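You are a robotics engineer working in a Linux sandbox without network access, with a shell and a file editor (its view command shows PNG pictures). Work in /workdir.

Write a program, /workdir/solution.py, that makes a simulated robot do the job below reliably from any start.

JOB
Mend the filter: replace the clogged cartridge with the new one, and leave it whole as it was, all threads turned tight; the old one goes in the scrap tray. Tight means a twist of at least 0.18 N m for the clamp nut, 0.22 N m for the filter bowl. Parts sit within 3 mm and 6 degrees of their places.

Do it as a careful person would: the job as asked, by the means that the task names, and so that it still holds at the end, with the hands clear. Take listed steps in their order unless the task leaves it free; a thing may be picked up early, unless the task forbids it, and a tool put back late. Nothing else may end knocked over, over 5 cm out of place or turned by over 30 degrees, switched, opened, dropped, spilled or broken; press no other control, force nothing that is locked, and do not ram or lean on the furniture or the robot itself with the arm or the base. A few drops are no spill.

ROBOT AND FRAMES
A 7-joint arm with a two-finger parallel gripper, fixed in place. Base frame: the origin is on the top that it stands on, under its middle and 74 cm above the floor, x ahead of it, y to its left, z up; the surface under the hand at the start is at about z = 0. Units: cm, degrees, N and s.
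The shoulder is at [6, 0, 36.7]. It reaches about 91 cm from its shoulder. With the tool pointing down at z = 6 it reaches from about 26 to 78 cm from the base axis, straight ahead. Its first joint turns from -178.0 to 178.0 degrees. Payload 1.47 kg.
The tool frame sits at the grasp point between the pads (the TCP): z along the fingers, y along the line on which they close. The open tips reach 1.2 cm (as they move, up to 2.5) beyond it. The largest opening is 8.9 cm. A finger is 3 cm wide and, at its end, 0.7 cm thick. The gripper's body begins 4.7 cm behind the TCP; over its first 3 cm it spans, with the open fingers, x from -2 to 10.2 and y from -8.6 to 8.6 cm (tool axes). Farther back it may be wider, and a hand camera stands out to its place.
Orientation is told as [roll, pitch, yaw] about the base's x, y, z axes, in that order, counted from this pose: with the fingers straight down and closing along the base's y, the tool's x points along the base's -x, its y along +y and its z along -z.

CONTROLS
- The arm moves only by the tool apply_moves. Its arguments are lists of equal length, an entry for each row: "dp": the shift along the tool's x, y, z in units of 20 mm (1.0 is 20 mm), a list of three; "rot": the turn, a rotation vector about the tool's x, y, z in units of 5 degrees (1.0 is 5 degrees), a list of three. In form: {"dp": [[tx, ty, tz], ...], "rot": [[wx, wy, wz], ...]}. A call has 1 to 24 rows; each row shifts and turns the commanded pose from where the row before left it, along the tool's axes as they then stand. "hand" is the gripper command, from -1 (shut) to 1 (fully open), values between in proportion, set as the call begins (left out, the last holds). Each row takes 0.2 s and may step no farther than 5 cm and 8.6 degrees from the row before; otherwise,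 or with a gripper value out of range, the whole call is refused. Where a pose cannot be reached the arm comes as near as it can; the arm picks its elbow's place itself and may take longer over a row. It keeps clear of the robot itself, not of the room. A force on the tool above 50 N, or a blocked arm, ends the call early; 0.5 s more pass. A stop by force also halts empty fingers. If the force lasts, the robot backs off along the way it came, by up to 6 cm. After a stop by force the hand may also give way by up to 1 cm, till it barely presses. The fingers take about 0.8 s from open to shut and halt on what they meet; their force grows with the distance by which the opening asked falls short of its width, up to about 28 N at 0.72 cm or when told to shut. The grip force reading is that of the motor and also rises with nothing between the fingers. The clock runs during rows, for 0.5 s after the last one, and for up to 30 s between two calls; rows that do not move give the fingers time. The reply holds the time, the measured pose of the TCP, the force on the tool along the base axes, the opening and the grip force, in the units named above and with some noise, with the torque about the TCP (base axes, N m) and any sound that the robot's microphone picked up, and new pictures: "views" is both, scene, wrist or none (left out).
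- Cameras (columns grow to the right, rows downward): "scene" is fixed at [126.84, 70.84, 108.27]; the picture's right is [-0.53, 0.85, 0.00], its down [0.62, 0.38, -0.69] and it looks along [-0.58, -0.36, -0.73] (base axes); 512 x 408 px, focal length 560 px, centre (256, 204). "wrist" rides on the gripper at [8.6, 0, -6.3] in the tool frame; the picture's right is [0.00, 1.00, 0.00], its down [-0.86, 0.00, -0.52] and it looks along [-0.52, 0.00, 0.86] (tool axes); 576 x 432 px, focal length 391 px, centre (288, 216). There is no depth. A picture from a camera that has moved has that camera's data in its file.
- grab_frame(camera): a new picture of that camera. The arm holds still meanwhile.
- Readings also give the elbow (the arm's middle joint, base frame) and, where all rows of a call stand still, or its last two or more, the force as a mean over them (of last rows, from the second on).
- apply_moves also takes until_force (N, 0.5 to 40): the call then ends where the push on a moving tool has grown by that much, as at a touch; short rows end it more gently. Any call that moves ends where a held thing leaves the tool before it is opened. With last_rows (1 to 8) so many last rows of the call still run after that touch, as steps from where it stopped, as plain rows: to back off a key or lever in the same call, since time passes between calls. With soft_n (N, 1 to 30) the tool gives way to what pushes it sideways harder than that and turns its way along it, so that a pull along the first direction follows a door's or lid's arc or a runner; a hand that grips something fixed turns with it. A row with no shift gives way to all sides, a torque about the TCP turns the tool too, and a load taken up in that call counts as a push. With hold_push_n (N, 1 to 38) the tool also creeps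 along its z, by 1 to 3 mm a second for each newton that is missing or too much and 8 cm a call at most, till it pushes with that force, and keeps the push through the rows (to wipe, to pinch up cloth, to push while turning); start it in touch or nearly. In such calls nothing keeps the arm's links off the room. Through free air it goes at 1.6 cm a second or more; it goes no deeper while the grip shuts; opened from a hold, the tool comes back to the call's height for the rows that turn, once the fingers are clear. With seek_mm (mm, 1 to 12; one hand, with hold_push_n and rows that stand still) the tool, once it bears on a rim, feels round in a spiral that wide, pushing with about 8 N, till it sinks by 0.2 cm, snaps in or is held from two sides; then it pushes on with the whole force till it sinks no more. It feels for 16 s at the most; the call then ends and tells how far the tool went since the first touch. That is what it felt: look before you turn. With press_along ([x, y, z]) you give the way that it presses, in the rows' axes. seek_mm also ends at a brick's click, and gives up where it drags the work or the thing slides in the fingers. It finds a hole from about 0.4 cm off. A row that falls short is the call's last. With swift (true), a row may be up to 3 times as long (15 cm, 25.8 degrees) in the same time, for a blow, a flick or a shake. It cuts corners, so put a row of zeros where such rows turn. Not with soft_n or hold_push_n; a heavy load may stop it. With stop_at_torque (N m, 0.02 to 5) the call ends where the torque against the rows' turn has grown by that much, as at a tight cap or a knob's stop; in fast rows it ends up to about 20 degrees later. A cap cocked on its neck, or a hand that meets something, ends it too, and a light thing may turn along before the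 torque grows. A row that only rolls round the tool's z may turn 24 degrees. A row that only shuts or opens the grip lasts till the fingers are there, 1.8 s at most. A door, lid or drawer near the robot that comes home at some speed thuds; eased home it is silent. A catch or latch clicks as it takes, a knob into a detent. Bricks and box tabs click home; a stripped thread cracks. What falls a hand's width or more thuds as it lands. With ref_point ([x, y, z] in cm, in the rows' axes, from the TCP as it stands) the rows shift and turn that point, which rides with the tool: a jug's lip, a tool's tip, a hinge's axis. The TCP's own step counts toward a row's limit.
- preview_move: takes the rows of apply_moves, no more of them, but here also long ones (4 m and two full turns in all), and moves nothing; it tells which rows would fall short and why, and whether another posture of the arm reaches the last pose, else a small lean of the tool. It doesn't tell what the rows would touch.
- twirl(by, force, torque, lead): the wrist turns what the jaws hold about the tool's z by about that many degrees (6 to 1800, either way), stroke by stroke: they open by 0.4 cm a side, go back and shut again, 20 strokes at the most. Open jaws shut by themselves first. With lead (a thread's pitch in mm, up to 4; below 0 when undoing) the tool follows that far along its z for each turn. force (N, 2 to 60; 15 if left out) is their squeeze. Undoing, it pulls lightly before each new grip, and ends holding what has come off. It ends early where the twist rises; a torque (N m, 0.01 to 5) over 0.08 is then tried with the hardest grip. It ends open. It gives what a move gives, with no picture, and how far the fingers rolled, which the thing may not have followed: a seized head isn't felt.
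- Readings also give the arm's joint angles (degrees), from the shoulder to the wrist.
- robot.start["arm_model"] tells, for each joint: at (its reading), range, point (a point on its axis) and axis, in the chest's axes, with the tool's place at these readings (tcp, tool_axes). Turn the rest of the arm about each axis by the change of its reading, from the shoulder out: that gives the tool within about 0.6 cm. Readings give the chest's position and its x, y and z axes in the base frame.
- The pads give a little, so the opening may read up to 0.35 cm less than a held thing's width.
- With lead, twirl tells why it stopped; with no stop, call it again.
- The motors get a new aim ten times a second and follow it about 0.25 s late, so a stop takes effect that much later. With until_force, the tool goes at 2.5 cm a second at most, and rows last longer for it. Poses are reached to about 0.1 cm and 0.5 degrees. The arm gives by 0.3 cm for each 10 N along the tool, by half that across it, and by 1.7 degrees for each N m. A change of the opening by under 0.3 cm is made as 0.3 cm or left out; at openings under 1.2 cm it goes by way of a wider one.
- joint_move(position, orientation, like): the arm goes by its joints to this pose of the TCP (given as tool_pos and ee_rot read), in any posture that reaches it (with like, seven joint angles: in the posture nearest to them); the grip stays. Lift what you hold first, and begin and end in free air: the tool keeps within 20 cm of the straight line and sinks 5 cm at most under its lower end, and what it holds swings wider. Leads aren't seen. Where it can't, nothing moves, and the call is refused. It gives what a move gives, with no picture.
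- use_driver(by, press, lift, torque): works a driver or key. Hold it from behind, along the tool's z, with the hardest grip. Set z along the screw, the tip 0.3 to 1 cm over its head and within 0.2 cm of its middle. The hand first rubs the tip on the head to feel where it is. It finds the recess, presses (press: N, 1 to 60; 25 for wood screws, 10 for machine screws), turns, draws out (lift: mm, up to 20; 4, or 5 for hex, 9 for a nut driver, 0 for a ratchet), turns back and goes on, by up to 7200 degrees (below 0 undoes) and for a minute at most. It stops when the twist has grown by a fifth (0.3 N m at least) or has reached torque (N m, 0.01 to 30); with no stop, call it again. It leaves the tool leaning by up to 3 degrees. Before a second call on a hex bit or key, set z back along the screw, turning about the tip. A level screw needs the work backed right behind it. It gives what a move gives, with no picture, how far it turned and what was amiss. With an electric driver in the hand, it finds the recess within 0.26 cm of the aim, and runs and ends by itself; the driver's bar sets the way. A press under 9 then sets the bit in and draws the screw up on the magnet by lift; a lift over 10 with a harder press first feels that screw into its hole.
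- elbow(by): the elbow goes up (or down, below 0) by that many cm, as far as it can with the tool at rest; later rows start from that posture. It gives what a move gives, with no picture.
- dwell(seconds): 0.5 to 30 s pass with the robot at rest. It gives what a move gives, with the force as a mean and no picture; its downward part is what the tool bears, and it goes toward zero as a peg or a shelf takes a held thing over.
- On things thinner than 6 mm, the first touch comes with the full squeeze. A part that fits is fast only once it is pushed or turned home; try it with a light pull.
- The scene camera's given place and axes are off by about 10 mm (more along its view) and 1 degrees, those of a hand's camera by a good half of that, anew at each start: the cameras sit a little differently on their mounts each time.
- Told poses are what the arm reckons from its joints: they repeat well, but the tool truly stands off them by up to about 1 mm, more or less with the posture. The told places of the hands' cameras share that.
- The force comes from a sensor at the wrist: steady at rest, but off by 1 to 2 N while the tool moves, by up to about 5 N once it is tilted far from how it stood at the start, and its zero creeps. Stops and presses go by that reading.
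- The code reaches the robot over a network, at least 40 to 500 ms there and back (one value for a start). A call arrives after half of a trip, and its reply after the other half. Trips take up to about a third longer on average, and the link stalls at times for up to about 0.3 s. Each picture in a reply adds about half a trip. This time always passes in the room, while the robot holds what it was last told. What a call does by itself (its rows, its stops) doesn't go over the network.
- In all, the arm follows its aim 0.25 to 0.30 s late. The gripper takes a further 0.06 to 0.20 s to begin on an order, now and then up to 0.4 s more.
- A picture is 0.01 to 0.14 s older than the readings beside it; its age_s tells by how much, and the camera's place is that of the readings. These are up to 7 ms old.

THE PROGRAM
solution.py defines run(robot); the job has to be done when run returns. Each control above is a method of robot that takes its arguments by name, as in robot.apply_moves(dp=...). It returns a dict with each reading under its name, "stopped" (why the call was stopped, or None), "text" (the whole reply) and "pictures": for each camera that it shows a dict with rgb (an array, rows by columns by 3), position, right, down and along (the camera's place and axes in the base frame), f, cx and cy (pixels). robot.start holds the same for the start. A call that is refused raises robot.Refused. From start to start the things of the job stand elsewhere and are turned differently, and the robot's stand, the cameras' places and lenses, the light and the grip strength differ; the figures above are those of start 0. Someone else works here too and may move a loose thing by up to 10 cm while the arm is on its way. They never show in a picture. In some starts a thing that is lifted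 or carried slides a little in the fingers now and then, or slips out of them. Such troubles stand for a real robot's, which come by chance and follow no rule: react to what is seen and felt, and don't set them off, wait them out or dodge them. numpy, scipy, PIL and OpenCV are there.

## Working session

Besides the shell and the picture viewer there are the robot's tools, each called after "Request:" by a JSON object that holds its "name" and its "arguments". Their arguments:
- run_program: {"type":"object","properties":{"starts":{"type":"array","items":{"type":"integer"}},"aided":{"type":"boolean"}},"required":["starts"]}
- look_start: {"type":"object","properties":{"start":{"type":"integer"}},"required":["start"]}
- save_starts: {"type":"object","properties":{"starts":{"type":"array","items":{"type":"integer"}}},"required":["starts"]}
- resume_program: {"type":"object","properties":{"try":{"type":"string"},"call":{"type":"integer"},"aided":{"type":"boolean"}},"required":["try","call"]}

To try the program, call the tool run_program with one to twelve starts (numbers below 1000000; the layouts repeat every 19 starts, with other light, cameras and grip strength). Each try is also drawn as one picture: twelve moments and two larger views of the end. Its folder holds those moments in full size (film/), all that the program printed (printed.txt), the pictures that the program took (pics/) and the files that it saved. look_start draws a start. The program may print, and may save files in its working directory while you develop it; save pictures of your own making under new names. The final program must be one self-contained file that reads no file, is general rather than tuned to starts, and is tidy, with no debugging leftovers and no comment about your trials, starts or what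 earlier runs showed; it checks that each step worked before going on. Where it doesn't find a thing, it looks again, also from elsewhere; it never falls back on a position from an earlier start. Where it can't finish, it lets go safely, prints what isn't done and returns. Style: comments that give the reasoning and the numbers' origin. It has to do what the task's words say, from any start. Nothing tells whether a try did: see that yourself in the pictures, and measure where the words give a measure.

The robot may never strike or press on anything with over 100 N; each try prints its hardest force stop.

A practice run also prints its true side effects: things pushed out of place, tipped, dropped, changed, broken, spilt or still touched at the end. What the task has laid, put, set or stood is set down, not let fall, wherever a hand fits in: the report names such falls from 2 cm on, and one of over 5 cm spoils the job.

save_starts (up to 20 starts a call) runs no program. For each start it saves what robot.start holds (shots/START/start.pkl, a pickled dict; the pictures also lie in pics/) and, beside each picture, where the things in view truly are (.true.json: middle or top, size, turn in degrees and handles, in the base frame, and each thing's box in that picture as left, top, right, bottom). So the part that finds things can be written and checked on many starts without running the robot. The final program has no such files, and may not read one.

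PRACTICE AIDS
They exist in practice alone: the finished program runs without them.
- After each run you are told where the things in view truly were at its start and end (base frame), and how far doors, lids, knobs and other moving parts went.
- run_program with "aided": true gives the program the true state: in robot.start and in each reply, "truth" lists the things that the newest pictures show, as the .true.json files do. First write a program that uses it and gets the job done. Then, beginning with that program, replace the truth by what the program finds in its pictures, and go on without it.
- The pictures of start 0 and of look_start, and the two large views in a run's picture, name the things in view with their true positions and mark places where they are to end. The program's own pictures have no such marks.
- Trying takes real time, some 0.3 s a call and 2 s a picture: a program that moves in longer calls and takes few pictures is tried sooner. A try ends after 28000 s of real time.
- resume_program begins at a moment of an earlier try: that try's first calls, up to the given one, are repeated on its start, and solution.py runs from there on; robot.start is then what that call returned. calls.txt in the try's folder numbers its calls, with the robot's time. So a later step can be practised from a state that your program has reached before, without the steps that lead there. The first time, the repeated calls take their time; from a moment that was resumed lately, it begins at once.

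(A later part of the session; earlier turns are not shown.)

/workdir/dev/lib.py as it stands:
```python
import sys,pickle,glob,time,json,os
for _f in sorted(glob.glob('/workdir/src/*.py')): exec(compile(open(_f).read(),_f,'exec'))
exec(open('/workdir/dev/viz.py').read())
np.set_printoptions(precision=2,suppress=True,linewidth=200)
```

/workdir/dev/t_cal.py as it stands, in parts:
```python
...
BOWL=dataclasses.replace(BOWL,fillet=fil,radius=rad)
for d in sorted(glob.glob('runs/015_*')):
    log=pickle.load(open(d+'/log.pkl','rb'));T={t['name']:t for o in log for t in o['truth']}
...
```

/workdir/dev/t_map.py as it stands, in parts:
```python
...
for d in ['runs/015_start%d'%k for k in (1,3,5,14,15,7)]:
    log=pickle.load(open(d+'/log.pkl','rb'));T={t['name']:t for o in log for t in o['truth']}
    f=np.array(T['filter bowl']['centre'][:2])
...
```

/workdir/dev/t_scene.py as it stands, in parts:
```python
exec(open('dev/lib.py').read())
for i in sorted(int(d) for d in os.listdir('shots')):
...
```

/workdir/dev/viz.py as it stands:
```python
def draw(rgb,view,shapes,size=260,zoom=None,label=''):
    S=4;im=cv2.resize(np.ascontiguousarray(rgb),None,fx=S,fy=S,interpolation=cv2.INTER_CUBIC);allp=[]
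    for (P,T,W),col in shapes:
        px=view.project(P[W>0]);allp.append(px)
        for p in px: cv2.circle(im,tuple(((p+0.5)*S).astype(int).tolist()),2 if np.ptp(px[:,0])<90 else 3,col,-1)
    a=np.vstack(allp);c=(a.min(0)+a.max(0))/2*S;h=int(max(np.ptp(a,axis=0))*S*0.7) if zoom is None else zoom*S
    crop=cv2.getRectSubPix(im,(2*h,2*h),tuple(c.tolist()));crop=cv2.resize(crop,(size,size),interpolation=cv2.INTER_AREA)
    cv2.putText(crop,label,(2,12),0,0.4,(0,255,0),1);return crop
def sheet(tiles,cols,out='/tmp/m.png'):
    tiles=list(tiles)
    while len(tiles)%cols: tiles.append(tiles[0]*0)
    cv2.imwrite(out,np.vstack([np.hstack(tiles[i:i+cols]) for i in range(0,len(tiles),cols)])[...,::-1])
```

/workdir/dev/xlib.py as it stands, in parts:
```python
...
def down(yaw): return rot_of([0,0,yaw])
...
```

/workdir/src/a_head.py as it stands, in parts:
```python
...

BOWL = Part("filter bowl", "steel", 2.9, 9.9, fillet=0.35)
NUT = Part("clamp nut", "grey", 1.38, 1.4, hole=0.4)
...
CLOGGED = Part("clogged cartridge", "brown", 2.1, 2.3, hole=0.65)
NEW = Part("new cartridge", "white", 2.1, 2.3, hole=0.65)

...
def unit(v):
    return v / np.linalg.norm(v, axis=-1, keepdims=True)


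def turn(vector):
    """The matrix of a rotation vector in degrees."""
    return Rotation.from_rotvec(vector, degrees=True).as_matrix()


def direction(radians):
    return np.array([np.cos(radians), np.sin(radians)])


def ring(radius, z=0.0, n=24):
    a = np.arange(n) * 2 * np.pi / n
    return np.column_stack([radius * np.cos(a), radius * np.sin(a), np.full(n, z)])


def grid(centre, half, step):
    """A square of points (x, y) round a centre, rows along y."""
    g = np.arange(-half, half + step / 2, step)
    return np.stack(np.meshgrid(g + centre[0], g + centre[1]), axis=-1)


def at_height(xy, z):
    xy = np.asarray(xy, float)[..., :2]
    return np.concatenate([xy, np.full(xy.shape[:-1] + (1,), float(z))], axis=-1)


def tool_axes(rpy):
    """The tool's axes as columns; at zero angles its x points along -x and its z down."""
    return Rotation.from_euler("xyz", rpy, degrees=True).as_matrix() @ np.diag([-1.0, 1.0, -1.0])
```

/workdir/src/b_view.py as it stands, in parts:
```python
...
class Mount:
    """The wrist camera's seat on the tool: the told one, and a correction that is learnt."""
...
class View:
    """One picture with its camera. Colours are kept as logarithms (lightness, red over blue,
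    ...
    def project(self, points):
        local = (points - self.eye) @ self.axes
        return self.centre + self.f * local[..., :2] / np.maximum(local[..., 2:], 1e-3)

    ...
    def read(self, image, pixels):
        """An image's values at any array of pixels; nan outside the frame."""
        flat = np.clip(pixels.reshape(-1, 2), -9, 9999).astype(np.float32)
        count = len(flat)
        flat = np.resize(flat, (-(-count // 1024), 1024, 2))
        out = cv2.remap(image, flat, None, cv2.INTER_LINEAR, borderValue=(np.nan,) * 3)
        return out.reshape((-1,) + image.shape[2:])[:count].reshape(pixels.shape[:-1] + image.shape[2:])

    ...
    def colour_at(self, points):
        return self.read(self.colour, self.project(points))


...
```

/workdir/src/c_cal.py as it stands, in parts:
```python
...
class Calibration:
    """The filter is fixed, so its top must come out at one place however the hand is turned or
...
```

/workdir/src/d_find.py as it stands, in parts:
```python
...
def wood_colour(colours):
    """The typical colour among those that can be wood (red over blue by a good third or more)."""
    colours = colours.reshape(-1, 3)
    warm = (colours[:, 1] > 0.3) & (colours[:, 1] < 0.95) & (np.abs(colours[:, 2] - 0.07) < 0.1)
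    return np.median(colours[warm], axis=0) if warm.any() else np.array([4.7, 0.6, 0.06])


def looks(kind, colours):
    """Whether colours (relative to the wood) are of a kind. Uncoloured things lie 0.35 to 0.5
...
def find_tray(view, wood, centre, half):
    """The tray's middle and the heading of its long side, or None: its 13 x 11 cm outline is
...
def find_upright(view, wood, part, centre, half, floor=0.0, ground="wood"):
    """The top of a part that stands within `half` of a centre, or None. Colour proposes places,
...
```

```bash
cd /workdir && cat > src/e_arm.py <<'E'

# ---------------------------------------------------------------------------------------------
# Moving the arm
# ---------------------------------------------------------------------------------------------

class Mishap(Exception):
    """A step went wrong in a way that a fresh look and another try may mend."""


class CannotFinish(Exception):
    """The job has to be left as it is."""


def bearing(point):
    return np.degrees(np.arctan2(point[1] - ARM_AXIS[1], point[0] - ARM_AXIS[0]))


def distance_out(point):
    return np.linalg.norm(np.asarray(point)[..., :2] - ARM_AXIS, axis=-1)


@dataclass(frozen=True)
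class Pose:
    """A pose of the tool. At twist 0 the camera is on the side away from the arm, and the twist
    is close to the last joint's angle. Pitch swings the fingers towards the camera's side."""
    position: np.ndarray
    twist: float = 0.0
    pitch: float = 0.0

    @property
    def axes(self):
        return tool_axes([0, 0, bearing(self.position) - 180 - self.twist]) @ turn([0, self.pitch, 0])

    def raised(self, by):
        return Pose(self.position + by * UP, self.twist, self.pitch)

    def at(self, z):
        return self.raised(z - self.position[2])

    def overreach(self):
        """How far outward the pose lies beyond reach. The wrist's centre is 24.7 cm behind the
        TCP and 7.6 cm off the tool's axis; upper arm and forearm span 64.9 cm from the shoulder,
        of which 63.6 are used so that the elbow never locks."""
        back = -24.7 * self.axes[:, 2]
        outward = at_height(direction(np.radians(bearing(self.position))), 0)
        wrist = self.position + back - 7.6 * unit(outward - back * (outward @ back) / 24.7 ** 2)
        return distance_out(wrist) - np.sqrt(max(63.6 ** 2 - (wrist[2] - 36.7) ** 2, 0.0))

    def within_reach(self):
        outward = at_height(direction(np.radians(bearing(self.position))), 0)
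        return Pose(self.position - max(self.overreach(), 0.0) * outward, self.twist, self.pitch)


@dataclass(frozen=True)
class Hold:
    """How a part sits in the fingers: the middle of its top in the tool's axes, and the pitch
    of the tool at which it is upright."""
    part: Part
    top: np.ndarray
    lean: float

    @property
    def axis(self):
        return turn([0, -self.lean, 0]) @ -UP

    def pose_for(self, top, twist):
        """The tool's pose that stands the part upright with its top at a point."""
        pose = Pose(top, twist, self.lean)
        for _ in range(2):
            pose = Pose(top - pose.axes @ self.top, twist, self.lean)
        return pose


class Arm:
    """The robot's controls in terms of poses. Every move starts from the measured pose."""

    def __init__(self, robot):
        self.robot, self.reply, self.hold = robot, robot.start, None

    @property
    def position(self):
        return np.array(self.reply["tool_pos"], float)

    @property
    def opening(self):
        return self.reply["gripper_width"]

    @property
    def pose(self):
        axes = tool_axes(self.reply["ee_rot"])
        twist = bearing(self.position) - 180 - np.degrees(np.arctan2(-axes[0, 1], axes[1, 1]))
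        twist += 360 * round((self.reply["joint angles"][6] - twist) / 360)
        return Pose(self.position, twist, np.degrees(np.arctan2(axes[2, 0], -axes[2, 2])))

    def call(self, control, **arguments):
        """Use a control; gives why it stopped ('' if it ran to its end)."""
        self.reply = getattr(self.robot, control)(**arguments)
        if self.hold and self.opening < 2 * self.hold.part.radius - 0.6:
            part, self.hold = self.hold.part, None
            raise Mishap(f"the {part.name} slipped out of the fingers")
        return self.reply["stopped"] or ""

    def rest(self, rows=1, **options):
        return self.call("apply_moves", dp=[[0, 0, 0]] * rows, rot=[[0, 0, 0]] * rows, **options)

    def open_to(self, opening):
        self.hold = None
        self.rest(3, hand=float(np.clip(opening / 4.45 - 1, -1, 1)))    # 8.9 cm from -1 to 1

    def follow(self, poses, **options):
        """One row for each pose. True if nothing stopped the arm."""
        position, axes = self.position, tool_axes(self.reply["ee_rot"])
        shifts, turns = [], []
        for pose in poses:
            shifts.append((axes.T @ (pose.position - position) / 2).tolist())
            turns.append((Rotation.from_matrix(axes.T @ pose.axes).as_rotvec(degrees=True) / 5).tolist())
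            position, axes = pose.position, pose.axes
        for k in range(0, len(shifts), 24):
            if self.call("apply_moves", dp=shifts[k:k + 24], rot=turns[k:k + 24], **options):
                return False
        return True

    def line(self, goal, step=2.5, **options):
        """Go straight to a pose, `step` cm and at most 7 degrees a row."""
        start = self.pose
        shift = goal.position - start.position
        swing = abs(goal.twist - start.twist) + abs(goal.pitch - start.pitch)
        swing += abs(bearing(goal.position) - bearing(start.position))
        count = int(np.ceil(max(np.linalg.norm(shift) / step, swing / 7, 1)))
        return self.follow([Pose(start.position + t * shift, start.twist + t * (goal.twist - start.twist),
                                 start.pitch + t * (goal.pitch - start.pitch))
                            for t in np.arange(1, count + 1) / count], **options)

    def check_arrival(self, goal):
        if np.linalg.norm(goal.position - self.position) > 0.8:
            raise Mishap("the arm did not get to where it was sent")

    def move(self, goal, step=2.5):
        """A straight move through free air."""
        self.line(goal, step)
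        self.check_arrival(goal)

    def settle(self, goal):
        """Move, then take out what is left: a move ends up to 1 mm and 0.5 degrees off."""
        for _ in range(3):
            self.move(goal, 1.5)
            lean = np.degrees(np.linalg.norm(tool_axes(self.reply["ee_rot"])[:, 2] - goal.axes[:, 2]))
            if np.linalg.norm(goal.position - self.position) < 0.06 and lean < 0.35:
                return

    def feel_down(self, goal, step=0.5):
        """Go down to a pose, or till something bears the tool (then True). The force reading
        wavers by 2 N on the way, so a stop counts only if a second one comes at the same height."""
        for _ in range(6):
            before = self.position[2]
            if self.line(goal, step, until_force=5):
                return False
            if before - self.position[2] < 0.12:
                break
            step = min(step, 0.15)
        return True

E
cat > src/f_room.py <<'E'

# ---------------------------------------------------------------------------------------------
# What stands where, and how the hand keeps clear of it
# ---------------------------------------------------------------------------------------------

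def hand_points(opening, hold=None):
    """Points on the underside of the hand and of what it holds, in the tool's axes."""
    fingers = [(x, side * (opening / 2 + y), z) for side in (-1, 1) for x in (-1.3, 1.3)
               for y, z in ((0.0, 2.3), (0.8, 2.3), (2.2, -1.2))]
    body = [(x, y, -4.7) for x in (-2.5, 2.5) for y in (-8.6, -6, -3, 0, 3, 6, 8.6)]
    body += [(x, y, -4.7) for x in (5.0, 7.6, 10.2) for y in (-3, 0, 3)]
    body += [(-4.0, y, -7.7) for y in (-4, 0, 4)]
    points = np.array(fingers + body)
    if hold:
        rim = ring(hold.part.radius, n=8) @ turn([0, -hold.lean, 0]).T + hold.top
        points = np.vstack([points, rim, rim - hold.part.height * hold.axis])
    return points


class Room:
    """A map of the table in 0.5 cm cells, and the places of the known things on it."""

    CELL, HALF = 0.5, 100.0
    TALL = 27.0     # what isn't known is taken to be as high as the leaflet

    def __init__(self, centre):
        self.centre = centre            # the filter's axis
        self.tops = {}                  # loose parts: the middle of the top, where last seen
        self.tray = None                # middle and heading
        self.cells = at_height(grid(ARM_AXIS, self.HALF, self.CELL), 0)
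        self.low = np.zeros(self.cells.shape[:2], bool)
        self.votes = np.zeros(self.cells.shape[:2])
        self.to_tall = None

    def index(self, points):
        ij = np.rint((np.asarray(points)[..., :2] - ARM_AXIS + self.HALF) / self.CELL).astype(int)
        ij = np.clip(ij, 0, len(self.cells) - 1)
        return ij[..., 1], ij[..., 0]

    def away_from(self, point):
        return np.linalg.norm(self.cells[..., :2] - point[:2], axis=-1)

    def posts(self, skip=None):
        """The known things as upright cylinders (x, y, radius, top): the filter's foot with its
        two ports, its bowl or stack, and the loose parts."""
        posts = [(*self.centre, 6.5, 3.5), (*self.centre, 3.0, BOWL_TOP)]
        posts += [(*top[:2], part.radius, top[2]) for part, top in self.tops.items() if part is not skip]
        return np.array(posts)

    def take_in(self, view, wood):
        """Where a sight line ends on wood or on the tray, nothing tall stands. The floor is wood
        too, but less yellow and, with its planks, more finely patterned than the table."""
        unhidden = view.clear.copy()
        for x, y, radius, top in self.posts():
            hull = view.project(np.vstack([ring(radius + 0.5), ring(radius + 0.5, top)]) + [x, y, 0])
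            if np.abs(hull).max() < 5000:
                cv2.fillConvexPoly(unhidden, cv2.convexHull(hull.astype(np.int32)), 0.0)
        pixels = view.project(self.cells)
        seen = (view.read(unhidden, pixels) > 0.5) & (self.away_from(view.eye) < 2.2 * view.eye[2])
        colours = view.read(view.colour, pixels) - wood
        wooden = looks("wood", colours) & seen
        self.low |= wooden | (looks("red", colours) & seen)
        self.to_tall = None
        near = wooden & (self.away_from(self.centre) < 17)
        if near.sum() > 200 and view.eye[2] > 35:
            light = view.colour[..., 0]
            fine = np.abs(cv2.GaussianBlur(light, (0, 0), 0.6) - cv2.GaussianBlur(light, (0, 0), 1.8))
            fine = view.read(cv2.GaussianBlur(np.minimum(fine, 0.03), (0, 0), 4), pixels)
            yellow = colours[..., 2] - 0.15 * colours[..., 1]       # glare lowers both alike
            floor = fine / np.median(fine[near]) - 1 - (yellow - np.median(yellow[near])) / 0.025
            self.votes[seen] += np.where(wooden & (floor < 1.1), 1, -1)[seen]

    def known_ground(self):
        covered = np.zeros_like(self.low)
        for x, y, radius, _ in self.posts():
            covered |= self.away_from(np.array([x, y])) < radius + 2.5
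        if self.tray:
            covered |= self.away_from(self.tray[0]) < 7.0
        return covered

    def tall_distance(self, points):
        if self.to_tall is None:
            self.low |= self.known_ground()
            tall = ndimage.binary_opening(~self.low, iterations=3)
            self.to_tall = (ndimage.distance_transform_edt(~tall) - ndimage.distance_transform_edt(tall)) * self.CELL
        return self.to_tall[self.index(points)]

    def gaps(self, points, skip):
        """For each point and obstacle: the distance across, and the height over its top."""
        posts = self.posts(skip)
        beside = np.linalg.norm(points[:, None, :2] - posts[:, :2], axis=-1) - posts[:, 2]
        return (np.column_stack([beside, self.tall_distance(points)]),
                points[:, 2:] - np.append(posts[:, 3], self.TALL))

    def clearance(self, pose, shape, skip=None):
        return np.maximum(*self.gaps(pose.position + shape @ pose.axes.T, skip)).min()

    def safe_height(self, pose, shape, margin=2.5):
        """The lowest TCP height here that leaves a margin to everything, the tray's rim too."""
        points = pose.position + shape @ pose.axes.T
        beside, over = self.gaps(points, None)
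        lowest = min(points[:, 2].min() - 1.5, over[beside < margin + 0.5].min(initial=np.inf))
        return pose.position[2] + margin - lowest

    def way(self, start, goal, shape):
        """Rows from one pose to another: up, round the arm's axis just high enough, and down."""
        swing = bearing(goal.position) - bearing(start.position)
        radii = distance_out(start.position), distance_out(goal.position)
        turning = abs(goal.twist - start.twist - swing) + abs(goal.pitch - start.pitch)
        count = int(max(np.radians(abs(swing)) * max(radii) + abs(radii[1] - radii[0]), turning / 3)) + 2
        track = np.linspace([bearing(start.position), radii[0], start.position[2], start.twist, start.pitch],
                            [bearing(goal.position), radii[1], goal.position[2], goal.twist, goal.pitch], count)

        def pose_of(row):
            return Pose(at_height(ARM_AXIS + row[1] * direction(np.radians(row[0])), row[2]), *row[3:])

        ends = track[[0, -1]].copy()
        needed = [self.safe_height(pose_of(row), shape) for row in track]
        track[:, 2] = np.maximum(track[:, 2], ndimage.maximum_filter1d(needed, 7))
        track = np.vstack([ends[0], track, ends[1]])
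        # Rows of equal effort: 3 cm or 7 degrees of the hand's own turn each.
        steps = np.diff(track, axis=0)
        length = np.linalg.norm(np.diff([pose_of(row).position for row in track], axis=0), axis=1)
        effort = np.maximum(length / 3, (np.abs(steps[:, 3] - steps[:, 0]) + np.abs(steps[:, 4])) / 7)
        effort = np.concatenate([[0], np.cumsum(effort + 1e-6)])
        marks = np.linspace(0, effort[-1], int(np.ceil(effort[-1])) + 1)[1:]
        rows = np.column_stack([np.interp(marks, effort, column) for column in track.T])
        return [pose_of(row).within_reach() for row in rows]

    def best_twist(self, pose_for, shape, now, skip=None):
        """The pose, of those that `pose_for(twist)` gives, with room for the hand (4 cm is
        enough), little turning, and the last joint well inside its range."""
        def cost(twist):
            room = self.clearance(pose_for(twist), shape, skip)
            return -min(room, 4.0) + abs(twist - now) / 300 + abs(twist) / 200
        return pose_for(min(np.arange(-120.0, 121.0, 15.0), key=cost))

    def parking_place(self, part, keep_off=()):
        """The bare spot near the filter that best meets the distances the hand needs."""
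        bare = ndimage.binary_closing(self.votes > 0, iterations=2) | self.known_ground()
        regions, _ = ndimage.label(ndimage.binary_opening(bare, iterations=4))
        table = regions == regions[self.index(self.centre)]
        to_filter, out = self.away_from(self.centre), distance_out(self.cells)
        # The hand's body is 8.6 cm to each side and passes over all but the bowl and the stack.
        wide = 14.0
        slack = [ndimage.distance_transform_edt(table) * self.CELL - part.radius - 5.0,
                 self.tall_distance(self.cells) - 9.0, to_filter - wide, out - 28, 66 - out,
                 self.away_from(self.tray[0]) - (18.0 if part is BOWL else 14.0)]
        slack += [self.away_from(top) - (wide if BOWL in (part, other) else 8.5)
                  for other, top in self.tops.items() if other is not part]
        slack += [self.away_from(spot) - 6.0 for spot in keep_off]
        merit = np.minimum(np.min(slack, axis=0), 1.5) - 0.08 * to_filter + 0.05 * np.minimum(slack[0], 6)
        merit[slack[0] < -2.5] = -np.inf
        if not np.isfinite(merit.max()):
            raise CannotFinish("no bare spot was seen on the table")
        return self.cells.reshape(-1, 3)[merit.argmax()][:2]

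E
cat > dev/t_room.py <<'E'
exec(open('dev/lib.py').read())
tiles=[]
for d in sorted(glob.glob('runs/015_*')):
    log=pickle.load(open(d+'/log.pkl','rb'));T={t['name']:t for o in log for t in o['truth']}
    f=np.array(T['filter bowl']['centre'][:2]);t0=time.time()
    m=Mount(log[0]);cal=Calibration(m,f+[3,-4]);V=[]
    for k,o in enumerate(log[1:]):
        v=View(o,'wrist',m);V.append(v);assert cal.add(v,BOWL,BOWL_TOP,8 if k<1 else 3)
    wood=wood_colour(np.array([v.colour_at(at_height(grid(f,14,1),0)) for v in V[:5]]))
    room=Room(cal.centre);room.tops[NEW]=at_height(T['new cartridge']['centre'],2.3);room.tray=(np.array(T['scrap']['top'][:2]),0)
    for v in V[:5]: room.take_in(v,wood)
    C=[find_upright(v,wood,NEW,f,40) for v in V[:5]];TR=[find_tray(v,wood,f,55) for v in V[:5]]
    print(d[9:],*[c[:2]-room.tops[NEW][:2] for c in C if c is not None],'|',*[t[0]-room.tray[0] for t in TR if t],'%.1f'%(time.time()-t0))
    im=np.zeros(room.low.shape+(3,),'u1');td=room.tall_distance(room.cells)
    im[td>0]=(90,90,90);im[room.votes>0]=(190,150,90);S=3
    im=cv2.resize(im,None,fx=S,fy=S,interpolation=cv2.INTER_NEAREST)
    px=lambda p:tuple(int(a*S) for a in room.index(p)[::-1])
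    for p,col in ((BOWL,(200,200,255)),(NUT,(0,255,0)),(MINERAL,(0,0,255)),(CARBON,(0,0,0))):
        room.tops[p]=at_height(room.parking_place(p),p.height);cv2.circle(im,px(room.tops[p]),int(p.radius*2*S),col,-1)
    cv2.circle(im,px(f),13*S,(255,255,0),1);cv2.circle(im,px(room.tops[NEW]),4*S,(255,255,255),-1);cv2.circle(im,px(room.tray[0]),13*S,(255,0,0),1);cv2.circle(im,px(ARM_AXIS),142*S,(0,255,255),1)
    c=px(f);im=cv2.getRectSubPix(im,(540,540),c)[::-1];im=cv2.resize(im,(400,400),interpolation=cv2.INTER_AREA);cv2.putText(im,d[9:],(2,12),0,0.5,(0,255,0),1);tiles.append(im)
sheet(tiles,4)
E
python dev/t_room.py
```

```text
start1 [-0.08 -0.24] [ 0.15 -0.29] | [ 0.4 -0.3] 3.3
start11 [-0.08  0.08] [0.03 0.03] [-0.01  0.08] | [0.2 0. ] [-0.3  0. ] [0.2 0.5] 3.3
start12 [ 0.12 -0.23] [ 0.26 -0.22] [ 0.07 -0.15] | [-0.3  0. ] [0.2 0. ] [0.2 0. ] [-0.3  0. ] 3.9
start14 [-0.08  0.06] [-0.03  0.02] [0.07 0.08] | [-0.3 -0.5] [0.2 0. ] 3.2
start15 [0.   0.12] [-0.02  0.06] [-0.02  0.01] [ 0.05 -0.03] | [0.1 0.5] [ 0.1 -0.5] [0.1 0. ] 3.1
start17 [-0.17 -0.06] [-0.11 -0.15] [-0.08 -0.11] | [-0.1  0.4] [-0.1  0.4] [-0.1  0.4] 3.2
start2 [-0.44 -0.14] | [0.  0.3] [-1.   0.3] 3.1
start3 [-0.02 -0.06] [ 0.18 -0.05] [0.03 0.15] | [-0.5 -0.1] [1.  1.4] [0.5 0.4] 3.8
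start4 [-0.01  0.04] [0.05 0.03] [0.12 0.06] [-0.02  0.15] | [-0.2  0.2] [-0.2 -0.3] [-0.2  0.2] [-0.2  0.2] 3.2
start5 [0.05 0.09] [ 0.14 -0.01] [0.16 0.17] [0.09 0.18] | [-0.1 -0.1] [-0.1 -0.1] [-0.1  0.4] [-0.1 -0.1] 3.8
start6 [-0.11 -0.09] [-0.02 -0.15] [ 0.02 -0.08] [-0.09 -0.03] | [ 0.2 -0.5] [0.7 0. ] 3.8
start7 [0.11 0.31] [0.01 0.14] | [0.1 0.1] [0.1 0.1] [ 0.1 -0.4] 2.9
```

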